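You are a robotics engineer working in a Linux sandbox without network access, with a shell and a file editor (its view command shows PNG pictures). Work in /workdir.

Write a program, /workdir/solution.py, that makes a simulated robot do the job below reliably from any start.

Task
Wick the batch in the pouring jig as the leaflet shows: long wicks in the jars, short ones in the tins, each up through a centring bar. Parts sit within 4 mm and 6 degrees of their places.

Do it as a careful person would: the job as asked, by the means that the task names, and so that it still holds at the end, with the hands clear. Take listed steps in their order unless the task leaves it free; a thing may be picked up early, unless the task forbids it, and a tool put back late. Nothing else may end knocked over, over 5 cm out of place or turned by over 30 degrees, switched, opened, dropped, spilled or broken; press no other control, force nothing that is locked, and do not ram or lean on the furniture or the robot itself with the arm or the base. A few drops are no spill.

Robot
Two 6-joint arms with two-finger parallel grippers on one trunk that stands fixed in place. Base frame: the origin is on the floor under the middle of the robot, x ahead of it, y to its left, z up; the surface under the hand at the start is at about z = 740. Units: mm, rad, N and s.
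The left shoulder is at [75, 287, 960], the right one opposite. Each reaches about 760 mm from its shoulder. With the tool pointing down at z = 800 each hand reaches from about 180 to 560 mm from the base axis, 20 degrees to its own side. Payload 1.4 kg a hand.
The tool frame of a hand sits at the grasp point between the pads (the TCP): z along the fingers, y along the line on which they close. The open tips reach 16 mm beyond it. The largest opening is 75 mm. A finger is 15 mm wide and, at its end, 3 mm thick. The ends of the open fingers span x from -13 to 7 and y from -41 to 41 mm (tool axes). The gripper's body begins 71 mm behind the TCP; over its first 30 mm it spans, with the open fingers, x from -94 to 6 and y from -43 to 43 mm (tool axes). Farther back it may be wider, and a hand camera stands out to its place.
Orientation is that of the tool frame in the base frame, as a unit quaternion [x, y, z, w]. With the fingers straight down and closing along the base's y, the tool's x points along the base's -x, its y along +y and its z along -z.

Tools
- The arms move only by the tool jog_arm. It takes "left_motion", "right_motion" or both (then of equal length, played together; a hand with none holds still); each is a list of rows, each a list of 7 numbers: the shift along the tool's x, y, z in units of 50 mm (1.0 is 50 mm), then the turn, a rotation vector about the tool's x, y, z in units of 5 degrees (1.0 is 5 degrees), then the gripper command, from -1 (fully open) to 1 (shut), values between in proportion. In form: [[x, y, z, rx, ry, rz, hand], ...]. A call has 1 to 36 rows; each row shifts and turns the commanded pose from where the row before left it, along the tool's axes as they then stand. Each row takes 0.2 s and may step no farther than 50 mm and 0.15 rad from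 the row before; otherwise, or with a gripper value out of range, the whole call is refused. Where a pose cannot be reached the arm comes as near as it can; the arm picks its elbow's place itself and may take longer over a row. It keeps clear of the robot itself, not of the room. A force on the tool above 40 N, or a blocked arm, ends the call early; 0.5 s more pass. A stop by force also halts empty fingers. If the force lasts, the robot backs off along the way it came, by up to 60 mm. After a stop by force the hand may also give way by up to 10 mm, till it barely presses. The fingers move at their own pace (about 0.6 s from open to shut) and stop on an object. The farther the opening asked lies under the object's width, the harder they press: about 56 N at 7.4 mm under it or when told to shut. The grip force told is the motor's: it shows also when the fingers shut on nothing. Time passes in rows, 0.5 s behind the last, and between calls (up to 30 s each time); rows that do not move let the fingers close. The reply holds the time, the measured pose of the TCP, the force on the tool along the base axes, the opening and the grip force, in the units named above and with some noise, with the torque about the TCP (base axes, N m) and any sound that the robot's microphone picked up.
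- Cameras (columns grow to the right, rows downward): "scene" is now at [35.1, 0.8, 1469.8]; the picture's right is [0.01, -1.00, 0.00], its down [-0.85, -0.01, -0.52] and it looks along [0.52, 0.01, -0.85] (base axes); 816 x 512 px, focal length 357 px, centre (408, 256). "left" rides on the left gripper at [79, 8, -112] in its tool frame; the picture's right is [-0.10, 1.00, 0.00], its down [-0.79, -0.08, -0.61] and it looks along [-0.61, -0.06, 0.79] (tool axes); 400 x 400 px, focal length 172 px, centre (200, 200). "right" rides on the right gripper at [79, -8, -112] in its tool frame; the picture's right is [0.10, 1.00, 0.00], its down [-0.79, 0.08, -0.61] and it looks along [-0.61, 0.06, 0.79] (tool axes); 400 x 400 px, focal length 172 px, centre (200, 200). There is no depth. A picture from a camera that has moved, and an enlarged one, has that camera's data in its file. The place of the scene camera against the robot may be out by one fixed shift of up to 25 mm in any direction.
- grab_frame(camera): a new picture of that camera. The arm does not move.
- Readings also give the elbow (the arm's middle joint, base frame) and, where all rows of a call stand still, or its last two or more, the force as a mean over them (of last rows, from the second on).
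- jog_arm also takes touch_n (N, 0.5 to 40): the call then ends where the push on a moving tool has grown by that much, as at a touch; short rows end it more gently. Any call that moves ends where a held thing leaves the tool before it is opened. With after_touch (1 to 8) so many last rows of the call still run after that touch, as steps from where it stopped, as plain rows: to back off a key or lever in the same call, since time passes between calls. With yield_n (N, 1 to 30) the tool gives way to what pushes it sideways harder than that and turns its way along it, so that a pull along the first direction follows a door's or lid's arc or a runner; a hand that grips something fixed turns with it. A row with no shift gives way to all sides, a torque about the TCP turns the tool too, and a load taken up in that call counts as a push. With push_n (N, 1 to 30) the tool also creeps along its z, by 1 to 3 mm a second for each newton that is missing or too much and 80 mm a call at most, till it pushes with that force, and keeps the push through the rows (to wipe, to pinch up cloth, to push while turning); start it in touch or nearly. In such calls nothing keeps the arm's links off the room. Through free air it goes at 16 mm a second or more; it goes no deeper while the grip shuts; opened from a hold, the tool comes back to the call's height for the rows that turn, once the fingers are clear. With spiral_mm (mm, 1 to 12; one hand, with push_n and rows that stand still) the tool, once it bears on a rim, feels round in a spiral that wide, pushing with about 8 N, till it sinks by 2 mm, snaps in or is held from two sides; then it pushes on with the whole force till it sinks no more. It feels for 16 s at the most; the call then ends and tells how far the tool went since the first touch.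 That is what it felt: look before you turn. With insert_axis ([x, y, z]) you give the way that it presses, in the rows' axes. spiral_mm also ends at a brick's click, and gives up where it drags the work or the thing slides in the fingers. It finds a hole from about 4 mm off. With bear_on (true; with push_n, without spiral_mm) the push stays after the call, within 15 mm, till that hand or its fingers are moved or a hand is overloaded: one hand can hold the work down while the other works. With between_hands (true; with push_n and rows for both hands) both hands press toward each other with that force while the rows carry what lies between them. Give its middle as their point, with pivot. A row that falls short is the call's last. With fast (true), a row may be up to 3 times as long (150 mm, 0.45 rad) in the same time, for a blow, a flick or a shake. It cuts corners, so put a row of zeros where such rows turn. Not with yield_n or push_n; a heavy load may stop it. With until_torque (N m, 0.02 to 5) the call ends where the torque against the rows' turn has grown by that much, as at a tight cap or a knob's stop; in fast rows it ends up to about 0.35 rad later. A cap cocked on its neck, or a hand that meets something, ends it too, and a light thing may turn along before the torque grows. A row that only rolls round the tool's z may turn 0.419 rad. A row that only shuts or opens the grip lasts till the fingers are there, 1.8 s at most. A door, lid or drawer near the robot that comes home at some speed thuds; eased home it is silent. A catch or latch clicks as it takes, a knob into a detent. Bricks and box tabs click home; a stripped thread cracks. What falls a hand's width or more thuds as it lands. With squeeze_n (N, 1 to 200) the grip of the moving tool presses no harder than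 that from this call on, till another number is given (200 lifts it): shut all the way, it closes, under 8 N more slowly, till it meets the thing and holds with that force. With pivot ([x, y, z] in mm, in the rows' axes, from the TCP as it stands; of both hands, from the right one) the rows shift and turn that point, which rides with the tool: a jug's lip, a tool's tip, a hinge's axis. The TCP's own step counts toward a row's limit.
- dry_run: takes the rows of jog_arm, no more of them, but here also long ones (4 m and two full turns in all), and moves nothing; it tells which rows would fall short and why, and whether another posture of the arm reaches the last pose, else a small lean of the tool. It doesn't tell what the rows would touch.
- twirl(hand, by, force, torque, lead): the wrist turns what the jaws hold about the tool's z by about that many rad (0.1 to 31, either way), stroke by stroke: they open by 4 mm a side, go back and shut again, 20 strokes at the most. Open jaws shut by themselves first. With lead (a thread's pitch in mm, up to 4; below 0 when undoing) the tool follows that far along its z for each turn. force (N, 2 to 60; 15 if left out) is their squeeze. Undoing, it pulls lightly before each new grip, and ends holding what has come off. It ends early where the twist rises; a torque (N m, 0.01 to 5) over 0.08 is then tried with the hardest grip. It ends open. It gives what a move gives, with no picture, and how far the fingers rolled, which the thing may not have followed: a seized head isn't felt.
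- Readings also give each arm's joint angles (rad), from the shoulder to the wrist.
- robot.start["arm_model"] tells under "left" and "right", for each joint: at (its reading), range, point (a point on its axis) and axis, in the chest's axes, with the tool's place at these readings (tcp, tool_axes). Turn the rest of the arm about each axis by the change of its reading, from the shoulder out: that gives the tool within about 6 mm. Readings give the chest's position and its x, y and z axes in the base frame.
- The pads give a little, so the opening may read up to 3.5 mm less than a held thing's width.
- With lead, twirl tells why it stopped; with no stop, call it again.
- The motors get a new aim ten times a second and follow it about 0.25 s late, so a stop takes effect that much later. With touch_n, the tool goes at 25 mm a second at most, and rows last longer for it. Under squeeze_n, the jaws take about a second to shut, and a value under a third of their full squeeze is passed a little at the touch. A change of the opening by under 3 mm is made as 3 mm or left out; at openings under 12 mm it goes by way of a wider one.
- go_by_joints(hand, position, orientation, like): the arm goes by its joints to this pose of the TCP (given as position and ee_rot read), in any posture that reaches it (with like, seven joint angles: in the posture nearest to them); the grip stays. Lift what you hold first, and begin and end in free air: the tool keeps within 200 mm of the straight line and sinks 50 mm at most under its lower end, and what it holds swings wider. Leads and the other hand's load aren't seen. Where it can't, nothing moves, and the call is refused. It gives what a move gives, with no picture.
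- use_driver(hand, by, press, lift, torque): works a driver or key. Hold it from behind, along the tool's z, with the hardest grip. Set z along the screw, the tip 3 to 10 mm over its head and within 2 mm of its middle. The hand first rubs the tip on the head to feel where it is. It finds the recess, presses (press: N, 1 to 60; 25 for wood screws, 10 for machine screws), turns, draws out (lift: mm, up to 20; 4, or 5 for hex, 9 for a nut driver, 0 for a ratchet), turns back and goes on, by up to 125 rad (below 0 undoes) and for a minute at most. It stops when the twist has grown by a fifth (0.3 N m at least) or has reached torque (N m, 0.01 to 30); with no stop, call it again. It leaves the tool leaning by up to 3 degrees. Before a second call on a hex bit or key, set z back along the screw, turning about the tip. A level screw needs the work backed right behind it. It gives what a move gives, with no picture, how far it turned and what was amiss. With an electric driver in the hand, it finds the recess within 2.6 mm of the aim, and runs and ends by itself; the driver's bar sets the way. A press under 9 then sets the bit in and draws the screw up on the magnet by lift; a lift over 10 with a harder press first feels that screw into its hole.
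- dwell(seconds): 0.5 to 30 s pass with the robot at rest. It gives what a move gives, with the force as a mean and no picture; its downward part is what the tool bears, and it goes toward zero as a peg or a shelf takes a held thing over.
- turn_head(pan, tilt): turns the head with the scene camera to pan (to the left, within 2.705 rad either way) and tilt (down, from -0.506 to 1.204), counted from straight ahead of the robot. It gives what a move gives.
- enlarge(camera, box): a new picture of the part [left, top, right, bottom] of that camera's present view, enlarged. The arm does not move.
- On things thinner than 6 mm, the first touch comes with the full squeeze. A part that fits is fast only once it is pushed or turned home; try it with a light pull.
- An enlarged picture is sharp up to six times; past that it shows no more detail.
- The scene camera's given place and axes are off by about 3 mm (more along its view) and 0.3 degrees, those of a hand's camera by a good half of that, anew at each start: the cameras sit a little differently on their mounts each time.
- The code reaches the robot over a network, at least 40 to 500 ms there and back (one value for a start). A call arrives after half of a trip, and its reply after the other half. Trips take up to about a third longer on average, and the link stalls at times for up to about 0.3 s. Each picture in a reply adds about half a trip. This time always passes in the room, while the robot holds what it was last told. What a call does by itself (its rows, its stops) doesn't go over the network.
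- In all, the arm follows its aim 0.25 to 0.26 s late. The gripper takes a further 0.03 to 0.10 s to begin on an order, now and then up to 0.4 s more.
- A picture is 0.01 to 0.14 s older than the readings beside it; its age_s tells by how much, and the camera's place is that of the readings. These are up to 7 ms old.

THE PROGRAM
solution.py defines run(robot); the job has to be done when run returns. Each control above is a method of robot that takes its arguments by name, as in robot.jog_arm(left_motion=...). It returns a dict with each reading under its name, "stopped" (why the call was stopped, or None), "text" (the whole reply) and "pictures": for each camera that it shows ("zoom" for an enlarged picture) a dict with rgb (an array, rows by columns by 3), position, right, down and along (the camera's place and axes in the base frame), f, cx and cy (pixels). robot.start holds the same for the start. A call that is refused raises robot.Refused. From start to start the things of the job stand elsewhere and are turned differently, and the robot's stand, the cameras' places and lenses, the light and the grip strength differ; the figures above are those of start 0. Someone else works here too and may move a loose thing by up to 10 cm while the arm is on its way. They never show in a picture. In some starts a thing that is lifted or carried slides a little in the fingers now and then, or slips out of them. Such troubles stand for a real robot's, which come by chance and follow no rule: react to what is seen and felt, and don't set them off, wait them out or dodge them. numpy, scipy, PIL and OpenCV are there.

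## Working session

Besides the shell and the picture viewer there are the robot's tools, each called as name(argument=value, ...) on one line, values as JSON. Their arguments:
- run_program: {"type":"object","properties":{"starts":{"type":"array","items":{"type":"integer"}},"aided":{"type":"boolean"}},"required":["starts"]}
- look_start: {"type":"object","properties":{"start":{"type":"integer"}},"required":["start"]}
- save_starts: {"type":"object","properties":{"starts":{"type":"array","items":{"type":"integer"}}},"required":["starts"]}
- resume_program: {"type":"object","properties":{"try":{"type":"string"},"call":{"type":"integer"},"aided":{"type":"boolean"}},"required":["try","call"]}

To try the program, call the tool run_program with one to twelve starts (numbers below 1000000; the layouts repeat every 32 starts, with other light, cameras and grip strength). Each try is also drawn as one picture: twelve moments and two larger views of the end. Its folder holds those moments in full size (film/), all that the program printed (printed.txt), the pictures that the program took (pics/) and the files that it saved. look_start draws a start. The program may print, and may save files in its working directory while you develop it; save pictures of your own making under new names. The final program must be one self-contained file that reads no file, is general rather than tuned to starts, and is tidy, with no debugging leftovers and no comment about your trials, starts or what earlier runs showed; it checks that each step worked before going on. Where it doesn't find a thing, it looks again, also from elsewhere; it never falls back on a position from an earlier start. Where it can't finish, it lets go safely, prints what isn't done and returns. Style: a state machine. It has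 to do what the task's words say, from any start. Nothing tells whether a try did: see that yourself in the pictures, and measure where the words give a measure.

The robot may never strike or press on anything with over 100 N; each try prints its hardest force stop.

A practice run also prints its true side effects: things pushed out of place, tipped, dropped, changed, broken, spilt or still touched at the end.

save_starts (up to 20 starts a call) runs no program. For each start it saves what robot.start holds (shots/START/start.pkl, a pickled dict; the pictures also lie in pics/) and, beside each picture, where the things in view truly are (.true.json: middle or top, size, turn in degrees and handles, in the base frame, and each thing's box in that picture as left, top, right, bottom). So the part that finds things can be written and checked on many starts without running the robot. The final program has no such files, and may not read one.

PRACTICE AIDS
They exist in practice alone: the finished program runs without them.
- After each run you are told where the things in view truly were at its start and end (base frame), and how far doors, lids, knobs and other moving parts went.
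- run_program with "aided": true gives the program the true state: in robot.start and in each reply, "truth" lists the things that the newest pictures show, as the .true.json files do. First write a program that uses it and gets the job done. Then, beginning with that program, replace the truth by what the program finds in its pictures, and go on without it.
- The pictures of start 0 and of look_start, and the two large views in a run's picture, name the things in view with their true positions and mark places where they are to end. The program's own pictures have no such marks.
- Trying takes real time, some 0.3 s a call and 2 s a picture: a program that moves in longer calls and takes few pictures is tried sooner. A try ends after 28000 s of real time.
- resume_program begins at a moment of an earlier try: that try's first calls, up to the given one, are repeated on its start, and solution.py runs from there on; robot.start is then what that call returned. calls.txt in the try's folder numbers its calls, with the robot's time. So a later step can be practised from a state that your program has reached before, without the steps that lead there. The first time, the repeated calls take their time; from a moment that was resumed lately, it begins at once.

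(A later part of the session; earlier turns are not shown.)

run_program(starts=[109,111,113,119,120,121,122,123,124,125,126,127], aided=true)

```text
start 109: the program ran to its end; ended at 923 s after 645 calls; force stops 0; side effects: none; picture: runs/026_start109/film.png
truly, at the start (base frame, mm): amber jar middle [592.0, 273.0, 774.0], turned 112.0 degrees; long wick middle [291.0, -182.0, 789.0], turned -104.0 degrees; centring bar middle [339.0, 324.0, 748.0], turned -19.0 degrees; low tin middle [536.0, -17.0, 760.0], turned -60.0 degrees; short wick middle [506.0, 203.0, 775.0], turned 24.0 degrees; centring bar middle [285.0, 150.0, 748.0], turned -17.0 degrees; amber jar middle [553.0, -129.0, 774.0], turned -62.0 degrees; long wick middle [365.0, -179.0, 789.0], turned -118.0 degrees; centring bar middle [285.0, 78.0, 748.0], turned 160.0 degrees; low tin middle [298.0, -271.0, 760.0], turned -67.0 degrees; short wick middle [597.0, 188.0, 775.0], turned -14.0 degrees; centring bar middle [265.0, 11.0, 748.0], turned 24.0 degrees; amber jar middle [515.0, 119.0, 774.0], turned -148.0 degrees; long wick middle [448.0, -219.0, 789.0], turned -78.0 degrees; centring bar middle [323.0, -130.0, 748.0], turned 14.0 degrees; rotor vane middle [434.0, -304.0, 764.0], turned 90.0 degrees
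truly, at the end (base frame, mm): amber jar middle [435.0, 69.0, 787.0], turned 67.0 degrees; centring bar middle [434.0, 229.0, 823.0], turned 0.0 degrees; low tin middle [435.0, 150.0, 773.0], turned -104.0 degrees; short wick middle [435.0, -10.0, 793.0], turned -18.0 degrees; centring bar middle [435.0, -90.0, 823.0], turned -1.0 degrees; amber jar middle [435.0, -91.0, 787.0], turned -28.0 degrees; long wick middle [434.0, -90.0, 807.0], turned -136.0 degrees; centring bar middle [434.0, -10.0, 795.0], turned 0.0 degrees; low tin middle [434.0, -10.0, 773.0], turned 68.0 degrees; centring bar middle [435.0, 71.0, 823.0], turned 0.0 degrees; amber jar middle [435.0, 231.0, 787.0], turned -133.0 degrees; long wick middle [435.0, 70.0, 807.0], turned -17.0 degrees; centring bar middle [435.0, 150.0, 795.0], turned 180.0 degrees; rotor hub middle [340.0, -440.0, 755.0], turned -90.0 degrees; rotor vane middle [434.0, -422.0, 764.0], turned -90.0 degrees; carousel base middle [450.0, -605.0, 757.0], turned -90.0 degrees
#54 PLAN {'topple': {'jar': 1}, 'aside': {'long wick': 0}, 'jig': {}}
#153 STAGED drop jar 25
#154 Setback: the jar has left the fingers
#328 STAGED aside long wick
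#433 Setback: the bar or a thing near it is not where it was
#645 END t=922 real 902 cpu 110

start 111: the program ran to its end; ended at 1973 s after 936 calls; force stops 0; side effects: none; picture: runs/026_start111/film.png
truly, at the start (base frame, mm): amber jar middle [620.0, 175.0, 774.0], turned 161.0 degrees; long wick middle [410.0, -242.0, 789.0], turned -124.0 degrees; centring bar middle [421.0, 226.0, 748.0], turned -81.0 degrees; low tin middle [588.0, -18.0, 760.0], turned -59.0 degrees; short wick middle [314.0, 290.0, 775.0], turned 144.0 degrees; centring bar middle [359.0, 154.0, 748.0], turned 18.0 degrees; amber jar middle [464.0, 320.0, 774.0], turned 70.0 degrees; long wick middle [409.0, -166.0, 789.0], turned -98.0 degrees; centring bar middle [382.0, 63.0, 748.0], turned 30.0 degrees; low tin middle [583.0, -182.0, 760.0], turned -121.0 degrees; short wick middle [607.0, 75.0, 775.0], turned -19.0 degrees; centring bar middle [308.0, -52.0, 748.0], turned 75.0 degrees; amber jar middle [613.0, 262.0, 774.0], turned 85.0 degrees; long wick middle [492.0, -276.0, 789.0], turned -80.0 degrees; centring bar middle [346.0, -190.0, 748.0], turned 98.0 degrees; rotor vane middle [484.0, -354.0, 764.0], turned 90.0 degrees
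truly, at the end (base frame, mm): amber jar middle [484.0, -140.0, 787.0], turned 146.0 degrees; long wick middle [559.0, -151.0, 756.0], turned 169.0 degrees; centring bar middle [421.0, 226.0, 748.0], turned -81.0 degrees; low tin middle [485.0, -60.0, 773.0], turned -119.0 degrees; short wick middle [487.0, 100.0, 793.0], turned -178.0 degrees; centring bar middle [359.0, 154.0, 748.0], turned 18.0 degrees; amber jar middle [484.0, 180.0, 787.0], turned 40.0 degrees; long wick middle [485.0, -140.0, 807.0], turned -88.0 degrees; centring bar middle [382.0, 63.0, 748.0], turned 30.0 degrees; low tin middle [486.0, 100.0, 773.0], turned -76.0 degrees; short wick middle [485.0, -60.0, 793.0], turned -10.0 degrees; centring bar middle [308.0, -52.0, 748.0], turned 75.0 degrees; amber jar middle [484.0, 20.0, 787.0], turned -154.0 degrees; centring bar middle [346.0, -190.0, 748.0], turned 98.0 degrees; rotor hub middle [390.0, -490.0, 755.0], turned -90.0 degrees; rotor vane middle [484.0, -472.0, 764.0], turned -90.0 degrees
#57 PLAN {'aside': {'long wick': 0}, 'jig': {'jar': 1}, 'topple': {'long wick': 1}}
#164 STAGED on jig 7
#165 Setback: the jar has left the fingers
#176 Trying again: the jar sits badly
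#394 STAGED aside long wick
#419 Trying again: the long wick sits badly
#436 STAGED drop long wick 50
#437 Setback: the long wick has left the fingers
#448 Trying again: the long wick sits badly
#452 Setback: the long wick or a thing near it is not where it was
#463 Setback: the long wick does not show at its place
#575 Setback: the fingers missed the long wick
#634 Setback: no hand can take the long wick
#653 Setback: no hand can take the long wick
#901 Setback: no long wick is in view
#908 Setback: no long wick is in view
#914 Setback: no long wick is in view
#924 Setback: no long wick is in view
#935 Setback: no long wick is in view
#936 Not done: pocket 1 has no long wick in place
#936 END t=1973 real 1828 cpu 491

start 113: the program ran to its end; ended at 1471 s after 1023 calls; force stops 0; side effects: none; picture: runs/026_start113/film.png
truly, at the start (base frame, mm): amber jar middle [382.0, 188.0, 774.0], turned 132.0 degrees; long wick middle [606.0, 20.0, 789.0], turned -59.0 degrees; centring bar middle [188.0, 345.0, 748.0], turned 60.0 degrees; low tin middle [634.0, 231.0, 760.0], turned -14.0 degrees; short wick middle [289.0, 489.0, 775.0], turned -32.0 degrees; centring bar middle [239.0, 434.0, 748.0], turned 55.0 degrees; amber jar middle [423.0, 436.0, 774.0], turned 76.0 degrees; long wick middle [626.0, 63.0, 789.0], turned -71.0 degrees; centring bar middle [309.0, 267.0, 748.0], turned -122.0 degrees; low tin middle [554.0, 90.0, 760.0], turned 99.0 degrees; short wick middle [299.0, 345.0, 775.0], turned -84.0 degrees; centring bar middle [453.0, 117.0, 748.0], turned 71.0 degrees; amber jar middle [568.0, 377.0, 774.0], turned 9.0 degrees; long wick middle [779.0, 211.0, 789.0], turned -80.0 degrees; centring bar middle [635.0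, -40.0, 748.0], turned 35.0 degrees; leaflet middle [725.0, 515.0, 873.0], turned -46.0 degrees
truly, at the end (base frame, mm): amber jar middle [357.0, 399.0, 787.0], turned 116.0 degrees; long wick middle [471.0, 286.0, 807.0], turned -137.0 degrees; centring bar middle [583.0, 174.0, 823.0], turned 45.0 degrees; low tin middle [527.0, 230.0, 773.0], turned 10.0 degrees; centring bar middle [470.0, 286.0, 823.0], turned 45.0 degrees; amber jar middle [584.0, 173.0, 787.0], turned 168.0 degrees; centring bar middle [527.0, 230.0, 795.0], turned -135.0 degrees; low tin middle [414.0, 343.0, 773.0], turned 130.0 degrees; short wick middle [527.0, 229.0, 793.0], turned 23.0 degrees; centring bar middle [415.0, 342.0, 795.0], turned -135.0 degrees; amber jar middle [470.0, 286.0, 787.0], turned -20.0 degrees; long wick middle [583.0, 173.0, 807.0], turned -81.0 degrees; centring bar middle [356.0, 400.0, 823.0], turned 45.0 degrees
#36 Setback: the tin or a thing near it is not where it was
#59 PLAN {'topple': {'jar': 1, 'long wick': 1}, 'aside': {'long wick': 0}, 'jig': {}}
#154 STAGED drop jar 0
#155 Setback: the jar has left the fingers
#392 STAGED drop long wick 0
#393 Setback: the long wick has left the fingers
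#534 STAGED aside long wick
#556 Trying again: the long wick sits badly
#1023 END t=1470 real 1426 cpu 189

start 119: the program ran to its end; ended at 1098 s after 760 calls; force stops 0; side effects: none; picture: runs/026_start119/film.png
truly, at the start (base frame, mm): amber jar middle [600.0, 109.0, 774.0], turned -123.0 degrees; long wick middle [349.0, -117.0, 789.0], turned -104.0 degrees; centring bar middle [389.0, 304.0, 748.0], turned -10.0 degrees; low tin middle [635.0, -1.0, 760.0], turned 69.0 degrees; short wick middle [414.0, 196.0, 775.0], turned -168.0 degrees; centring bar middle [356.0, 195.0, 748.0], turned 58.0 degrees; amber jar middle [651.0, 313.0, 774.0], turned 46.0 degrees; long wick middle [434.0, -120.0, 789.0], turned -76.0 degrees; centring bar middle [350.0, 98.0, 748.0], turned 5.0 degrees; low tin middle [662.0, -93.0, 760.0], turned 95.0 degrees; centring bar middle [394.0, 8.0, 748.0], turned -34.0 degrees; amber jar middle [563.0, 238.0, 774.0], turned -94.0 degrees; long wick middle [481.0, -139.0, 789.0], turned -72.0 degrees; centring bar middle [391.0, -70.0, 748.0], turned 172.0 degrees; rotor hub middle [390.0, -390.0, 755.0], turned -90.0 degrees; rotor vane middle [484.0, -372.0, 764.0], turned -90.0 degrees
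truly, at the end (base frame, mm): amber jar middle [485.0, 281.0, 787.0], turned -78.0 degrees; long wick middle [485.0, 120.0, 807.0], turned -75.0 degrees; centring bar middle [485.0, 119.0, 823.0], turned -1.0 degrees; low tin middle [485.0, 40.0, 773.0], turned 70.0 degrees; short wick middle [486.0, 200.0, 795.0], turned 24.0 degrees; centring bar middle [486.0, 201.0, 795.0], turned 0.0 degrees; amber jar middle [485.0, 120.0, 787.0], turned 21.0 degrees; long wick middle [485.0, 280.0, 807.0], turned -18.0 degrees; centring bar middle [485.0, 41.0, 795.0], turned 0.0 degrees; low tin middle [486.0, 200.0, 773.0], turned 124.0 degrees; short wick middle [486.0, 40.0, 793.0], turned 60.0 degrees; centring bar middle [484.0, 279.0, 823.0], turned 0.0 degrees; amber jar middle [485.0, -41.0, 787.0], turned 39.0 degrees; long wick middle [484.0, -39.0, 807.0], turned -40.0 degrees; centring bar middle [484.0, -38.0, 823.0], turned -180.0 degrees; rotor hub middle [390.0, -390.0, 755.0], turned -90.0 degrees
#59 PLAN {'topple': {'jar': 0}, 'aside': {'short wick': 0}, 'jig': {}}
#146 STAGED drop jar 25
#147 Setback: the jar has left the fingers
#158 Setback: no hand can take the jar
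#324 STAGED aside short wick
#760 END t=1096 real 1096 cpu 140

start 120: the program ran to its end; ended at 1324 s after 907 calls; force stops 0; side effects: none; picture: runs/026_start120/film.png
truly, at the start (base frame, mm): amber jar middle [563.0, 262.0, 774.0], turned -91.0 degrees; long wick middle [381.0, -181.0, 789.0], turned -115.0 degrees; centring bar middle [321.0, 206.0, 748.0], turned -35.0 degrees; low tin middle [534.0, -61.0, 760.0], turned 83.0 degrees; short wick middle [571.0, 97.0, 775.0], turned 97.0 degrees; centring bar middle [260.0, 74.0, 748.0], turned -89.0 degrees; amber jar middle [549.0, 347.0, 774.0], turned 178.0 degrees; long wick middle [502.0, -157.0, 789.0], turned -76.0 degrees; centring bar middle [597.0, 1.0, 748.0], turned 0.0 degrees; low tin middle [610.0, -170.0, 760.0], turned -118.0 degrees; short wick middle [398.0, 352.0, 775.0], turned -68.0 degrees; centring bar middle [322.0, 28.0, 748.0], turned -6.0 degrees; amber jar middle [508.0, 180.0, 774.0], turned 162.0 degrees; long wick middle [625.0, -89.0, 789.0], turned -102.0 degrees; centring bar middle [352.0, -94.0, 748.0], turned -87.0 degrees; rotor hub middle [340.0, -440.0, 755.0], turned -90.0 degrees
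truly, at the end (base frame, mm): amber jar middle [434.0, 70.0, 787.0], turned -136.0 degrees; centring bar middle [434.0, 230.0, 823.0], turned 0.0 degrees; low tin middle [435.0, -9.0, 773.0], turned 172.0 degrees; centring bar middle [435.0, 150.0, 795.0], turned 0.0 degrees; amber jar middle [435.0, 229.0, 787.0], turned 148.0 degrees; long wick middle [435.0, -90.0, 807.0], turned -62.0 degrees; centring bar middle [434.0, -10.0, 795.0], turned -180.0 degrees; low tin middle [435.0, 150.0, 773.0], turned -72.0 degrees; centring bar middle [435.0, -90.0, 823.0], turned 180.0 degrees; amber jar middle [434.0, -90.0, 787.0], turned 107.0 degrees; centring bar middle [435.0, 70.0, 823.0], turned 0.0 degrees; rotor hub middle [340.0, -440.0, 755.0], turned -90.0 degrees; wax fir tree middle [365.0, -745.0, 768.0], turned -90.0 degrees; rotor vane middle [434.0, -422.0, 764.0], turned -90.0 degrees; carousel base middle [450.0, -605.0, 757.0], turned -90.0 degrees; rotor vane middle [490.0, -422.0, 764.0], turned -90.0 degrees
#58 PLAN {'aside': {'short wick': 0}, 'jig': {'jar': 2}, 'topple': {'short wick': 0}}
#223 STAGED on jig 29
#224 Setback: the jar has left the fingers
#235 Trying again: the jar sits badly
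#287 STAGED drop short wick 0
#288 Setback: the short wick has left the fingers
#387 STAGED aside short wick
#405 Trying again: the short wick sits badly
#907 END t=1323 real 1306 cpu 203

start 121: the program ran to its end; ended at 1264 s after 782 calls; force stops 0; side effects: none; picture: runs/026_start121/film.png
truly, at the start (base frame, mm): amber jar middle [515.0, 241.0, 774.0], turned 64.0 degrees; long wick middle [245.0, -262.0, 789.0], turned -70.0 degrees; centring bar middle [355.0, 139.0, 748.0], turned 122.0 degrees; low tin middle [534.0, -182.0, 760.0], turned -62.0 degrees; short wick middle [250.0, 235.0, 775.0], turned -55.0 degrees; centring bar middle [268.0, 74.0, 748.0], turned -8.0 degrees; amber jar middle [514.0, 147.0, 774.0], turned 96.0 degrees; long wick middle [470.0, -326.0, 789.0], turned -96.0 degrees; centring bar middle [333.0, -31.0, 748.0], turned -13.0 degrees; low tin middle [536.0, -7.0, 760.0], turned 168.0 degrees; short wick middle [351.0, 245.0, 775.0], turned -36.0 degrees; centring bar middle [304.0, -95.0, 748.0], turned 7.0 degrees; amber jar middle [638.0, 167.0, 774.0], turned -90.0 degrees; long wick middle [578.0, -283.0, 789.0], turned -68.0 degrees; centring bar middle [310.0, -239.0, 748.0], turned 100.0 degrees; rotor vane middle [434.0, -404.0, 764.0], turned 90.0 degrees
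truly, at the end (base frame, mm): amber jar middle [434.0, 130.0, 787.0], turned 49.0 degrees; centring bar middle [435.0, -31.0, 823.0], turned 0.0 degrees; low tin middle [435.0, -110.0, 773.0], turned -87.0 degrees; centring bar middle [435.0, 49.0, 795.0], turned 0.0 degrees; amber jar middle [434.0, -29.0, 787.0], turned -114.0 degrees; long wick middle [436.0, -191.0, 807.0], turned -109.0 degrees; centring bar middle [434.0, 131.0, 823.0], turned 0.0 degrees; low tin middle [436.0, 50.0, 773.0], turned 123.0 degrees; short wick middle [435.0, -110.0, 793.0], turned -149.0 degrees; centring bar middle [436.0, -192.0, 823.0], turned 0.0 degrees; amber jar middle [435.0, -190.0, 787.0], turned -137.0 degrees; centring bar middle [434.0, -110.0, 795.0], turned 1.0 degrees; rotor hub middle [340.0, -540.0, 755.0], turned -90.0 degrees; rotor vane middle [434.0, -522.0, 764.0], turned -90.0 degrees; rotor vane middle [434.0, -404.0, 764.0], turned 90.0 degrees; rotor vane middle [490.0, -522.0, 764.0], turned -90.0 degrees
#59 PLAN {'aside': {'long wick': 0}, 'jig': {'jar': 2}, 'topple': {'tin': 0}}
#64 STAGED drop tin 50
#65 Setback: the tin has left the fingers
#232 STAGED on jig 13
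#233 Setback: the jar has left the fingers
#293 Trying again: the short wick is not over its place
#346 STAGED aside long wick
#367 Trying again: the long wick sits badly
#567 Setback: the bar or a thing near it is not where it was
#782 END t=1262 real 1169 cpu 147

start 122: the program ran to its end; ended at 1373 s after 878 calls; force stops 0; side effects: none; picture: runs/026_start122/film.png
truly, at the start (base frame, mm): amber jar middle [462.0, 226.0, 774.0], turned -84.0 degrees; long wick middle [335.0, -250.0, 789.0], turned -103.0 degrees; centring bar middle [619.0, 281.0, 748.0], turned -18.0 degrees; low tin middle [517.0, -70.0, 760.0], turned -28.0 degrees; short wick middle [571.0, 192.0, 775.0], turned -106.0 degrees; centring bar middle [225.0, 111.0, 748.0], turned 76.0 degrees; amber jar middle [565.0, 22.0, 774.0], turned -89.0 degrees; long wick middle [451.0, -166.0, 789.0], turned -81.0 degrees; centring bar middle [469.0, 128.0, 748.0], turned 76.0 degrees; low tin middle [519.0, -175.0, 760.0], turned -5.0 degrees; short wick middle [525.0, 250.0, 775.0], turned 10.0 degrees; centring bar middle [209.0, -301.0, 748.0], turned -155.0 degrees; amber jar middle [472.0, 27.0, 774.0], turned -65.0 degrees; long wick middle [448.0, -226.0, 789.0], turned -83.0 degrees; centring bar middle [240.0, -156.0, 748.0], turned 34.0 degrees; rotor vane middle [384.0, -354.0, 764.0], turned 90.0 degrees
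truly, at the end (base frame, mm): amber jar middle [385.0, 21.0, 787.0], turned -119.0 degrees; centring bar middle [384.0, -59.0, 795.0], turned 0.0 degrees; low tin middle [384.0, -60.0, 773.0], turned 168.0 degrees; short wick middle [384.0, -60.0, 793.0], turned -12.0 degrees; centring bar middle [385.0, 179.0, 823.0], turned -1.0 degrees; amber jar middle [385.0, -139.0, 787.0], turned -119.0 degrees; centring bar middle [385.0, 100.0, 795.0], turned 0.0 degrees; low tin middle [385.0, 100.0, 773.0], turned -140.0 degrees; short wick middle [386.0, 100.0, 793.0], turned -167.0 degrees; centring bar middle [385.0, -138.0, 823.0], turned -179.0 degrees; amber jar middle [385.0, 181.0, 787.0], turned 129.0 degrees; long wick middle [384.0, 20.0, 807.0], turned 145.0 degrees; centring bar middle [385.0, 19.0, 823.0], turned 179.0 degrees; rotor hub middle [290.0, -490.0, 755.0], turned -90.0 degrees; rotor vane middle [384.0, -472.0, 764.0], turned -90.0 degrees; rotor vane middle [384.0, -354.0, 764.0], turned 90.0 degrees
#72 PLAN {'topple': {'jar': 0, 'short wick': 1}, 'aside': {'short wick': 1}, 'jig': {}}
#142 STAGED drop jar 0
#143 Setback: the jar has left the fingers
#305 STAGED drop short wick 0
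#306 Setback: the short wick has left the fingers
#335 Setback: the fingers missed the short wick
#464 STAGED aside short wick
#484 Trying again: the short wick sits badly
#878 END t=1372 real 1367 cpu 212

start 123: the program ran to its end; ended at 1605 s after 882 calls; force stops 0; side effects: none; picture: runs/026_start123/film.png
truly, at the start (base frame, mm): amber jar middle [570.0, 216.0, 774.0], turned -138.0 degrees; long wick middle [282.0, -323.0, 789.0], turned -92.0 degrees; centring bar middle [308.0, 222.0, 748.0], turned 4.0 degrees; low tin middle [567.0, -75.0, 760.0], turned 179.0 degrees; short wick middle [547.0, 33.0, 775.0], turned 148.0 degrees; centring bar middle [312.0, 132.0, 748.0], turned -118.0 degrees; amber jar middle [504.0, 105.0, 774.0], turned -118.0 degrees; long wick middle [393.0, -302.0, 789.0], turned -76.0 degrees; centring bar middle [288.0, 24.0, 748.0], turned 117.0 degrees; low tin middle [458.0, -225.0, 760.0], turned -6.0 degrees; short wick middle [440.0, 186.0, 775.0], turned 61.0 degrees; centring bar middle [229.0, -87.0, 748.0], turned 74.0 degrees; amber jar middle [481.0, -41.0, 774.0], turned 59.0 degrees; centring bar middle [293.0, -140.0, 748.0], turned -98.0 degrees; rotor vane middle [384.0, -404.0, 764.0], turned 90.0 degrees; rotor vane middle [440.0, -404.0, 764.0], turned 90.0 degrees
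truly, at the end (base frame, mm): amber jar middle [384.0, -30.0, 787.0], turned 177.0 degrees; long wick middle [325.0, -89.0, 756.0], turned 61.0 degrees; centring bar middle [308.0, 222.0, 748.0], turned 4.0 degrees; low tin middle [386.0, 50.0, 773.0], turned -94.0 degrees; short wick middle [387.0, -109.0, 793.0], turned 133.0 degrees; centring bar middle [312.0, 132.0, 748.0], turned -118.0 degrees; amber jar middle [384.0, 130.0, 787.0], turned -117.0 degrees; centring bar middle [288.0, 24.0, 748.0], turned 117.0 degrees; low tin middle [386.0, -109.0, 773.0], turned 146.0 degrees; short wick middle [385.0, 51.0, 793.0], turned -57.0 degrees; centring bar middle [229.0, -87.0, 748.0], turned 74.0 degrees; amber jar middle [385.0, -191.0, 787.0], turned -28.0 degrees; centring bar middle [293.0, -140.0, 748.0], turned -98.0 degrees; rotor hub middle [290.0, -540.0, 755.0], turned -90.0 degrees; rotor vane middle [384.0, -522.0, 764.0], turned -90.0 degrees; rotor vane middle [384.0, -404.0, 764.0], turned 90.0 degrees
#58 PLAN {'aside': {'short wick': 1}, 'jig': {'jar': 0}, 'topple': {}}
#132 STAGED on jig 8
#133 Setback: the jar has left the fingers
#265 STAGED aside short wick
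#284 Trying again: the short wick sits badly
#388 Trying again: the long wick was caught on its way down
#416 Trying again: the long wick was caught on its way down
#468 Setback: the long wick does not show at its place
#519 REFUSED go_by_joints it found no way there; nothing moved
#526 REFUSED go_by_joints it found no way there; nothing moved
#541 Setback: no hand can take the long wick
#586 REFUSED go_by_joints it found no way there; nothing moved
#617 REFUSED go_by_joints it found no way there; nothing moved
#741 REFUSED go_by_joints it found no way there; nothing moved
#800 Setback: no long wick is in view
#839 Setback: no long wick is in view
#846 Setback: no long wick is in view
#852 Setback: no long wick is in view
#858 Setback: no long wick is in view
#882 Not done: pocket 1 has no long wick in place
#882 END t=1561 real 1679 cpu 461

start 124: the program ran to its end; ended at 523 s after 290 calls; force stops 0; side effects: none; picture: runs/026_start124/film.png
truly, at the start (base frame, mm): amber jar middle [623.0, 137.0, 774.0], turned 54.0 degrees; long wick middle [259.0, -245.0, 789.0], turned -109.0 degrees; centring bar middle [236.0, 111.0, 748.0], turned -5.0 degrees; low tin middle [467.0, -187.0, 760.0], turned -34.0 degrees; short wick middle [303.0, -120.0, 775.0], turned -152.0 degrees; centring bar middle [236.0, 30.0, 748.0], turned 159.0 degrees; amber jar middle [493.0, 5.0, 774.0], turned -49.0 degrees; long wick middle [501.0, -343.0, 789.0], turned -110.0 degrees; centring bar middle [236.0, 226.0, 748.0], turned 110.0 degrees; low tin middle [471.0, -278.0, 760.0], turned 61.0 degrees; short wick middle [335.0, 184.0, 775.0], turned -172.0 degrees; centring bar middle [209.0, -86.0, 748.0], turned 8.0 degrees; amber jar middle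 [527.0, -96.0, 774.0], turned -94.0 degrees; long wick middle [337.0, -350.0, 789.0], turned -97.0 degrees; centring bar middle [231.0, -311.0, 748.0], turned -131.0 degrees; rotor vane middle [384.0, -454.0, 764.0], turned 90.0 degrees
truly, at the end (base frame, mm): amber jar middle [623.0, 137.0, 774.0], turned 54.0 degrees; long wick middle [259.0, -245.0, 789.0], turned -109.0 degrees; centring bar middle [236.0, 111.0, 748.0], turned -5.0 degrees; low tin middle [385.0, -160.0, 773.0], turned 71.0 degrees; short wick middle [303.0, -120.0, 775.0], turned -152.0 degrees; centring bar middle [236.0, 30.0, 748.0], turned 159.0 degrees; amber jar middle [581.0, 63.0, 767.0], turned -152.0 degrees; long wick middle [501.0, -343.0, 789.0], turned -110.0 degrees; centring bar middle [236.0, 226.0, 748.0], turned 110.0 degrees; low tin middle [384.0, 1.0, 773.0], turned 61.0 degrees; short wick middle [335.0, 184.0, 775.0], turned -172.0 degrees; centring bar middle [209.0, -86.0, 748.0], turned 8.0 degrees; amber jar middle [384.0, -240.0, 787.0], turned -95.0 degrees; long wick middle [337.0, -350.0, 789.0], turned -97.0 degrees; centring bar middle [231.0, -311.0, 748.0], turned -131.0 degrees; rotor hub middle [290.0, -590.0, 755.0], turned -90.0 degrees
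#59 PLAN {'topple': {'jar': 1, 'short wick': 1}, 'aside': {'long wick': 1}, 'jig': {}}
#119 Setback: the jar or a thing near it is not where it was
#178 STAGED drop jar 0
#179 Setback: the jar has left the fingers
#190 Setback: no hand can take the jar
#201 Setback: no hand can take the jar
#212 Setback: no hand can take the jar
#223 Setback: no hand can take the jar
#234 Setback: no hand can take the jar
#290 Not done: pocket 1 has no jar in place
#290 END t=522 real 595 cpu 109

start 125: the program ran to its end; ended at 2646 s after 1866 calls; force stops 0; side effects: wk bar0 is still touched; picture: runs/026_start125/film.png
truly, at the start (base frame, mm): amber jar middle [249.0, 236.0, 774.0], turned -122.0 degrees; long wick middle [202.0, -268.0, 789.0], turned -109.0 degrees; centring bar middle [344.0, 284.0, 748.0], turned -115.0 degrees; low tin middle [478.0, -197.0, 760.0], turned 66.0 degrees; short wick middle [452.0, 146.0, 775.0], turned -135.0 degrees; centring bar middle [286.0, 120.0, 748.0], turned 28.0 degrees; amber jar middle [499.0, 23.0, 774.0], turned 15.0 degrees; long wick middle [263.0, -225.0, 789.0], turned -103.0 degrees; centring bar middle [288.0, -3.0, 748.0], turned -23.0 degrees; low tin middle [589.0, -290.0, 760.0], turned -177.0 degrees; short wick middle [582.0, 218.0, 775.0], turned 130.0 degrees; centring bar middle [283.0, -96.0, 748.0], turned -50.0 degrees; amber jar middle [525.0, 126.0, 774.0], turned 121.0 degrees; long wick middle [433.0, -327.0, 789.0], turned -102.0 degrees; centring bar middle [318.0, -402.0, 748.0], turned -104.0 degrees; rotor vane middle [384.0, -404.0, 764.0], turned 90.0 degrees
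truly, at the end (base frame, mm): amber jar middle [384.0, 130.0, 787.0], turned -43.0 degrees; long wick middle [385.0, -30.0, 807.0], turned -16.0 degrees; centring bar middle [363.0, 45.0, 853.0], turned -180.0 degrees; low tin middle [385.0, -110.0, 773.0], turned 110.0 degrees; short wick middle [386.0, 49.0, 793.0], turned 99.0 degrees; centring bar middle [286.0, 120.0, 748.0], turned 28.0 degrees; amber jar middle [385.0, -191.0, 787.0], turned -50.0 degrees; long wick middle [384.0, 130.0, 807.0], turned 125.0 degrees; centring bar middle [288.0, -3.0, 748.0], turned -23.0 degrees; low tin middle [386.0, 50.0, 773.0], turned -54.0 degrees; short wick middle [386.0, -110.0, 793.0], turned 77.0 degrees; centring bar middle [283.0, -96.0, 748.0], turned -50.0 degrees; amber jar middle [385.0, -29.0, 787.0], turned 90.0 degrees; long wick middle [385.0, -190.0, 807.0], turned -126.0 degrees; centring bar middle [318.0, -402.0, 748.0], turned -104.0 degrees; rotor hub middle [290.0, -540.0, 755.0], turned -90.0 degrees
#53 Setback: the tin or a thing near it is not where it was
#75 PLAN {'topple': {'jar': 0, 'long wick': 1}, 'aside': {'short wick': 1}, 'jig': {}}
#142 STOPPED stopped in row 5 (left hand): the held thing left the tool; the commanded pose is now the measured one
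#145 STAGED drop jar 25
#146 Setback: the jar has left the fingers
#236 STOPPED stopped in row 8 (right hand): the held thing left the tool; the commanded pose is now the measured one
#237 Setback: the jar has left the fingers
#338 STAGED aside short wick
#359 Trying again: the short wick sits badly
#453 STAGED drop long wick 0
#454 Setback: the long wick has left the fingers
#612 Trying again: the bar did not go over the wick
#624 Trying again: the bar did not go over the wick
#636 Trying again: the bar did not go over the wick
#649 Trying again: the bar did not go over the wick
#1867 t, *also)]))
  File "solution.py", line 1188, in look
    picture = self.robot.grab_frame(camera=self.name)['pictures'][self.name]
              ~~~~~~~~~~~~~~~~~~~~~^^^^^^^^^^^^^^^^^^
  File "solution.py", line 2073, in call
    if _G.n > 2200 or _time.time() - _G.t0 > 2700: raise _Dog('too long')
                                                   ^^^^^^^^^^^^^^^^^^^^^^
<run_path>._Dog: too long

#1867 END t=2646 real 2702 cpu 379

start 126: the program ran to its end; ended at 1052 s after 740 calls; force stops 0; side effects: none; picture: runs/026_start126/film.png
truly, at the start (base frame, mm): amber jar middle [514.0, 205.0, 774.0], turned 116.0 degrees; long wick middle [276.0, -209.0, 789.0], turned -94.0 degrees; centring bar middle [321.0, 293.0, 748.0], turned 69.0 degrees; low tin middle [520.0, -50.0, 760.0], turned -49.0 degrees; short wick middle [330.0, 187.0, 775.0], turned -130.0 degrees; centring bar middle [314.0, 142.0, 748.0], turned 2.0 degrees; amber jar middle [613.0, 269.0, 774.0], turned -94.0 degrees; long wick middle [378.0, -188.0, 789.0], turned -102.0 degrees; centring bar middle [287.0, 100.0, 748.0], turned 2.0 degrees; low tin middle [581.0, -152.0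, 760.0], turned -30.0 degrees; short wick middle [492.0, 328.0, 775.0], turned -130.0 degrees; centring bar middle [285.0, 34.0, 748.0], turned 125.0 degrees; amber jar middle [550.0, 89.0, 774.0], turned 139.0 degrees; long wick middle [425.0, -228.0, 789.0], turned -84.0 degrees; centring bar middle [278.0, -109.0, 748.0], turned 34.0 degrees; rotor vane middle [434.0, -304.0, 764.0], turned 90.0 degrees
truly, at the end (base frame, mm): amber jar middle [434.0, 231.0, 787.0], turned 101.0 degrees; centring bar middle [435.0, 150.0, 795.0], turned 0.0 degrees; low tin middle [435.0, 149.0, 773.0], turned -5.0 degrees; short wick middle [436.0, 150.0, 793.0], turned 48.0 degrees; centring bar middle [435.0, 71.0, 823.0], turned 0.0 degrees; amber jar middle [434.0, 70.0, 787.0], turned -49.0 degrees; long wick middle [434.0, 70.0, 807.0], turned 134.0 degrees; centring bar middle [435.0, 231.0, 823.0], turned 0.0 degrees; low tin middle [434.0, -10.0, 773.0], turned 151.0 degrees; centring bar middle [435.0, -10.0, 795.0], turned 0.0 degrees; amber jar middle [435.0, -90.0, 787.0], turned 124.0 degrees; centring bar middle [435.0, -90.0, 823.0], turned 0.0 degrees; rotor hub middle [340.0, -440.0, 755.0], turned -90.0 degrees; rotor vane middle [434.0, -422.0, 764.0], turned -90.0 degrees; wax fir tree middle [365.0, -745.0, 768.0], turned -90.0 degrees; carousel base middle [450.0, -605.0, 757.0], turned -90.0 degrees
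#57 PLAN {'topple': {'jar': 2}, 'aside': {'short wick': 1}, 'jig': {}}
#192 Setback: the jar or a thing near it is not where it was
#216 STAGED drop jar 0
#217 Setback: the jar has left the fingers
#320 STAGED aside short wick
#380 Trying again: the long wick sits badly
#740 END t=1051 real 1038 cpu 136

start 127: the program ran to its end; ended at 1218 s after 778 calls; force stops 0; side effects: none; picture: runs/026_start127/film.png
truly, at the start (base frame, mm): amber jar middle [549.0, 127.0, 774.0], turned -35.0 degrees; long wick middle [288.0, -280.0, 789.0], turned -102.0 degrees; centring bar middle [289.0, 227.0, 748.0], turned 101.0 degrees; low tin middle [535.0, -125.0, 760.0], turned -70.0 degrees; short wick middle [495.0, 32.0, 775.0], turned -124.0 degrees; centring bar middle [302.0, 79.0, 748.0], turned -139.0 degrees; amber jar middle [635.0, 220.0, 774.0], turned -114.0 degrees; long wick middle [404.0, -305.0, 789.0], turned -70.0 degrees; centring bar middle [322.0, -55.0, 748.0], turned 34.0 degrees; low tin middle [300.0, -401.0, 760.0], turned -50.0 degrees; short wick middle [444.0, 249.0, 775.0], turned -40.0 degrees; centring bar middle [269.0, -116.0, 748.0], turned -14.0 degrees; amber jar middle [540.0, -220.0, 774.0], turned 8.0 degrees; long wick middle [517.0, -318.0, 789.0], turned -101.0 degrees; centring bar middle [302.0, -225.0, 748.0], turned -154.0 degrees; rotor vane middle [434.0, -404.0, 764.0], turned 90.0 degrees
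truly, at the end (base frame, mm): amber jar middle [435.0, 131.0, 787.0], turned 175.0 degrees; centring bar middle [434.0, 49.0, 795.0], turned 179.0 degrees; low tin middle [435.0, -110.0, 773.0], turned -100.0 degrees; centring bar middle [435.0, -30.0, 823.0], turned -180.0 degrees; amber jar middle [435.0, -31.0, 787.0], turned -159.0 degrees; centring bar middle [434.0, 130.0, 823.0], turned -180.0 degrees; low tin middle [434.0, 50.0, 773.0], turned 128.0 degrees; short wick middle [435.0, 50.0, 793.0], turned -127.0 degrees; centring bar middle [434.0, -191.0, 823.0], turned 0.0 degrees; amber jar middle [434.0, -190.0, 787.0], turned 86.0 degrees; long wick middle [435.0, 131.0, 807.0], turned -21.0 degrees; centring bar middle [435.0, -109.0, 795.0], turned -180.0 degrees; rotor hub middle [340.0, -540.0, 755.0], turned -90.0 degrees; rotor vane middle [434.0, -522.0, 764.0], turned -90.0 degrees; rotor vane middle [434.0, -404.0, 764.0], turned 90.0 degrees; rotor vane middle [490.0, -522.0, 764.0], turned -90.0 degrees
#60 PLAN {'topple': {'jar': 0}, 'aside': {'short wick': 0}, 'jig': {}}
#135 STAGED drop jar 0
#136 Setback: the jar has left the fingers
#278 STAGED aside short wick
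#313 Trying again: the short wick sits badly
#573 Trying again: the bar did not go over the wick
#778 END t=1215 real 1150 cpu 128
```

```bash
cd /workdir; grep -n "" runs/026_start125/log.txt | sed -n '/CHOOSE bar/,$p' | head -75 | cut -c1-210
```

```text
232:#582 t=926 CHOOSE bar at [348.6 290.9] -> 1 left tilt 0 az 66/0 open 40 gap 28/23
233:  #586 part True s=0.97 loc [-0.3 -0.7  0.7 -0.5  0.  -0. ] |  true-est [0.9 0.3 0. ] tilt 0/0.0 yaw -0.6
234:  #589 part True s=1.0 loc [ 0.1 -0.5  1.2  0.  -0.1 -0.1] |  true-est [0.5 0.3 0. ] tilt 0/0.0 yaw -0.4
235:  #590 settle True n=0 from [-0.8 -0.   0.7] to [-0.8 -0.   0.7  0.2 -0.   0. ]
236:  #593 part True s=1.0 loc [-0.1  0.1  0.8  0.1 -0.  -0.1] |  true-est [ 0.5 -0.2  0. ] tilt 0/0.0 yaw -0.4
237:  #596 settle True n=3 from [-2.  -0.2  0.7] to [ 0.1 -0.3  0.1 -0.1 -0.2 -0. ]
238:  #600 load True s=1.0 loc [ 0. -0.  0. -0. -0. -0.] | hold [-0.7  0.  18. ] axis [ -0.4  -0.2 -57.3] open 19.6 true-est [ 0.4  0.4 -0.1] tilt 0/0.5 yaw -0.4
239:  #603 load True s=0.96 loc [ 1.   0.9 -0.8 -0.1 -0.1  0.3] | hold [-0.6 -0.  18. ] axis [ -0.6  -0.2 -57.3] open 19.6 true-est [-0.1  0.3  0.4] tilt 1/0.2 yaw -0.6
240:  #604 glide [ 0.4 -0.4  1.   0.1  0.1 -0.2] F [ 2.1 -2.6 -0.2]
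241:  #606 load True s=0.98 loc [-0.6 -1.  -0.  -0.   0.1 -0.3] | hold [-0.5 -0.1 18. ] axis [ -0.5  -0.2 -57.3] open 19.6 true-est [-0.4 -0.2  0.7] tilt 1/0.1 yaw -0.3
242:  #611 settle True n=5 from [-0.3 -1.8  4.9] to [-0.7  0.3  0.3  0.3  0.3 -0.6]
243:  #612 glide [ 1.  -3.   5.  -0.9 -0.3  0.1] F [ 1.2 -1.2  5. ]
244:>>> #612 Trying again: the bar did not go over the wick
245:  tip true-est [8.5 1.9 1.3] tilt 0/15.8
246:  #615 load True s=0.96 loc [ 0.5  0.3  0.3  0.  -0.   0.1] | hold [-0.6 -0.1 17.9] axis [ -0.3  -0.2 -57.3] open 19.6 true-est [-0.6  0.6  0.3] tilt 1/0.7 yaw -0.5
247:  #619 load True s=0.94 loc [ 0.7  0.9 -0.4 -0.   0.   0.2] | hold [-0.5 -0.2 18. ] axis [ -0.4  -0.2 -57.3] open 19.6 true-est [-0.6  0.7  0.9] tilt 1/0.2 yaw -0.4
248:  #620 glide [ 0.4 -0.3  0.1  0.1  0.   0.1] F [ 3.7 -2.2  0.7]
249:  #622 load True s=0.96 loc [-1.  -1.2  0.3 -0.1  0.1 -0.2] | hold [-0.6 -0.1 17.9] axis [ -0.4  -0.2 -57.3] open 19.6 true-est [-0.4  0.4  0.7] tilt 1/0.1 yaw 0.3
250:  #623 settle True n=1 from [-0.9 -1.9  3.9] to [-0.5 -0.2  1.3  0.2  0.2 -0.3]
251:  #624 glide [ 2.2 -1.6  4.6 -0.4 -0.2  0.1] F [ 1.9 -1.4  2.7]
252:>>> #624 Trying again: the bar did not go over the wick
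253:  tip true-est [8.5 1.9 1.3] tilt 0/15.8
254:  #627 load True s=0.94 loc [ 0.4 -0.  -0.2  0.  -0.1 -0. ] | hold [-0.8 -0.1 17.8] axis [  0.6  -0.2 -57.3] open 19.6 true-est [-0.4 -0.5  0.2] tilt 4/1.4 yaw -0.5
255:  #630 load True s=0.94 loc [ 1.5  1.4 -0.4  0.1 -0.1  0.3] | hold [-0.8 -0.1 17.8] axis [  0.4  -0.2 -57.3] open 19.6 true-est [ 0.2 -0.1  0.1] tilt 3/0.1 yaw -0.6
256:  #631 glide [-1.1 -0.6 -1.2 -0.1  0.  -0.3] F [ 1.6 -1.4 -0.8]
257:  #633 load True s=0.91 loc [-0.8 -1.  -0.  -0.   0.1 -0.2] | hold [-0.9 -0.1 17.8] axis [  0.4  -0.2 -57.3] open 19.6 true-est [-0.1 -0.7  0.1] tilt 2/0.1 yaw -0.2
258:  #635 settle True n=2 from [-2.3 -1.8  2.5] to [-0.1 -0.3 -0.6  0.1  0.3 -0.4]
259:  #636 glide [ 1.5 -2.1  4.9 -0.7 -0.1  0.2] F [ 1.  -0.7  4.5]
260:>>> #636 Trying again: the bar did not go over the wick
261:  tip true-est [8.5 1.9 1.3] tilt 0/15.8
262:  #639 load True s=0.94 loc [-0.3 -0.3 -0.1 -0.1  0.  -0. ] | hold [-0.8 -0.1 17.8] axis [  0.5  -0.2 -57.3] open 19.6 true-est [ 0.1 -0.1  0.6] tilt 2/0.7 yaw -0.5
263:  #643 load True s=0.94 loc [ 1.5  1.1 -0.  -0.1 -0.1  0.3] | hold [-0.8 -0.1 17.8] axis [  0.5  -0.2 -57.3] open 19.6 true-est [-0.2  0.5  0.5] tilt 3/0.1 yaw -0.4
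264:  #644 glide [ 0.1  0.1  0.2  0.1 -0.3  0.2] F [ 2.  -2.7 -0.4]
265:  #646 load True s=0.87 loc [-0.8 -1.   0.  -0.   0.1 -0.3] | hold [-0.9 -0.1 17.8] axis [  0.5  -0.2 -57.3] open 19.6 true-est [-0.5  0.   0. ] tilt 3/0.2 yaw -0.5
266:  #648 settle True n=2 from [-1.2 -1.   3.6] to [ 0.1 -0.4 -0.2  0.4  0.2 -0.8]
267:  #649 glide [ 1.4 -2.8  4.9 -0.7 -0.  -0.1] F [ 0.8 -2.   4.4]
268:>>> #649 Trying again: the bar did not go over the wick
269:  tip true-est [8.5 1.9 1.3] tilt 0/15.8
270:  #652 load True s=0.91 loc [ 0.2  0.3 -0.2  0.  -0.   0.1] | hold [-0.9 -0.1 17.8] axis [  0.6  -0.2 -57.3] open 19.6 true-est [0.  0.4 0.2] tilt 3/0.6 yaw -0.4
271:  #655 load True s=0.94 loc [ 1.1  0.9 -0.  -0.1 -0.   0.2] | hold [-0.8 -0.1 17.8] axis [  0.6  -0.2 -57.3] open 19.6 true-est [-0.3  0.1  0.4] tilt 3/0.3 yaw -0.7
272:  #656 glide [-0.7 -1.  -0.2 -0.1 -0.2 -0.2] F [ 3.8 -3.  -0.5]
273:  #658 load True s=0.91 loc [-0.9 -1.  -0.1  0.   0.1 -0.2] | hold [-0.9 -0.1 17.8] axis [  0.6  -0.2 -57.3] open 19.6 true-est [-0.2  0.2  0.2] tilt 3/0.1 yaw -0.2
274:  #663 settle True n=5 from [-2.1 -2.2  3.4] to [ 0.3  0.3 -0.9  0.1  0.4 -0.4]
275:  #664 glide [ 2.3 -1.3  5.  -0.5 -0.4  0.4] F [ 0.8 -0.5  2.4]
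276:>>> #664 Trying again: the bar did not go over the wick
277:  #667 load True s=0.89 loc [ 0.4  0.1 -0.  -0.  -0.  -0. ] | hold [-0.9 -0.1 17.8] axis [  0.6  -0.2 -57.3] open 19.6 true-est [-0.5 -0.2 -0.3] tilt 3/0.6 yaw 0.2
278:  #671 load True s=0.96 loc [ 0.1 -0.7  1.4 -0.4 -0.  -0.1] | hold [-1.1 -0.  17.8] axis [  0.5  -0.2 -57.3] open 19.6 true-est [-1.3 -1.  -0.3] tilt 3/0.4 yaw 0.2
279:  #672 glide [-1.9  1.  -1.7 -0.1  0.2  0.2] F [-0.8 -1.   0.7]
280:  #674 load True s=0.98 loc [-0.   0.   1.2 -0.3  0.  -0.1] | hold [-1.  -0.  17.8] axis [  0.8  -0.2 -57.3] open 19.6 true-est [ 0.9 -0.9 -0.3] tilt 3/0.1 yaw -0.1
281:  #679 settle True n=5 from [-1.9  1.6  2.3] to [-0.5  0.5  0.1  0.2  0.1  0.2]
282:  #680 glide [ 1.1 -0.3  4.4 -0.1 -0.1 -0.1] F [1.6 1.  6.6]
283:  #684 check True s=0.99 loc [ 0.8  0.7 -0.1  0.3 -0.1  0.4] | off [ 0.3  0.4 -0.   0.   0.  -0. ] top [ 0.3  0.4 -0. ] true-est [0.7 0.3 0. ] tilt 0/0.0 yaw 0.0
284:#684 t=1064 CHOOSE bar at [296.2 232.4] -> 1 left tilt 0 az -0/0 open 40 gap 15/23
285:  #688 part True s=1.0 loc [ 0.  -0.4  0.9 -0.2 -0.1 -0.2] |  true-est [ 0.1 -0.4  0. ] tilt 0/0.0 yaw 0.1
286:  #691 part True s=1.0 loc [ 0.1 -0.3  1.1 -0.1 -0.   0.1] |  true-est [ 0.6 -0.3  0. ] tilt 0/0.0 yaw 0.1
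287:  #692 settle True n=0 from [-1.  -0.3  0.1] to [-1.  -0.3  0.1 -0.   0.3 -0.3]
288:  #695 part True s=1.0 loc [-0.4  0.3  0.5  0.  -0.  -0.1] |  true-est [ 0.6 -0.6  0. ] tilt 0/0.0 yaw -0.1
289:  #696 settle True n=1 from [-1.3 -0.8 -1. ] to [-0.2 -0.2  0.5 -0.2 -0.2  0.3]
290:  #700 load True s=1.0 loc [ 0.1  0.   0.2 -0.   0.1  0.1] | hold [-0.6 -0.  19.8] axis [ -0.7  -0.3 -57.3] open 19.6 true-est [ 0.  -0.6  0.7] tilt 0/0.2 yaw -0.3
291:  #703 load True s=0.96 loc [ 0.6  0.9 -0.7 -0.2 -0.   0.1] | hold [-0.3 -0.2 19.8] axis [ -0.9  -0.3 -57.3] open 19.6 true-est [-0.9 -0.4  1.2] tilt 0/0.2 yaw -0.4
292:  #704 glide [ 0.7 -0.9  0.1  0.  -0.4 -0.1] F [ 3.6 -1.7 -0.1]
293:  #706 load True s=0.98 loc [-0.6 -1.  -0.1  0.1  0.2 -0.2] | hold [-0.3 -0.1 19.8] axis [ -0.8  -0.3 -57.3] open 19.6 true-est [-1.2 -0.4  1.8] tilt 0/0.3 yaw 0.3
294:  #709 settle True n=3 from [-0.5 -2.5  3.9] to [ 0.3 -0.6  0.5  0.5  0.2 -0.5]
295:  #710 glide [ 3.  -2.7  6.1 -0.6 -0.7  0.1] F [ 4.1 -3.9  2.3]
296:>>> #710 Trying again: the bar did not go over the wick
297:  tip true-est [8.5 1.9 2.3] tilt 0/15.8
298:  #713 load True s=0.96 loc [ 0.2  0.  -0.2  0.  -0.  -0. ] | hold [-0.3 -0.2 19.8] axis [ -0.7  -0.3 -57.3] open 19.6 true-est [-0.4  0.4  0.9] tilt 1/0.9 yaw -0.5
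299:  #717 load True s=0.94 loc [ 1.2  0.9 -0.  -0.  -0.   0.3] | hold [-0.3 -0.2 19.8] axis [ -0.8  -0.3 -57.3] open 19.6 true-est [-0.6  0.3  0.9] tilt 1/0.4 yaw -0.5
300:  #718 glide [ 0.6 -0.7  0.7 -0.4 -0.1 -0. ] F [ 3.1 -2.6 -0.3]
301:  #720 load True s=0.96 loc [-0.7 -1.  -0.1  0.1  0.1 -0.2] | hold [-0.3 -0.2 19.8] axis [ -0.8  -0.3 -57.3] open 19.6 true-est [-0.7  0.   1.5] tilt 0/0.1 yaw 0.4
302:  #722 settle True n=2 from [-0.6 -1.5  4.1] to [ 0.  -0.1 -0.9  0.   0.3 -0.4]
303:  #723 glide [ 3.2 -1.3  4.2 -0.4 -0.6  0.2] F [ 1.6 -1.3  4.4]
304:>>> #723 Trying again: the bar did not go over the wick
305:  tip true-est [8.5 1.9 1.3] tilt 0/15.8
306:  #726 load True s=0.96 loc [-0.3 -0.1  0.1 -0.1  0.1 -0.1] | hold [-0.4 -0.1 19.7] axis [ -0.4  -0.3 -57.3] open 19.6 true-est [-1.5  0.5  1.6] tilt 2/0.9 yaw -0.4
```

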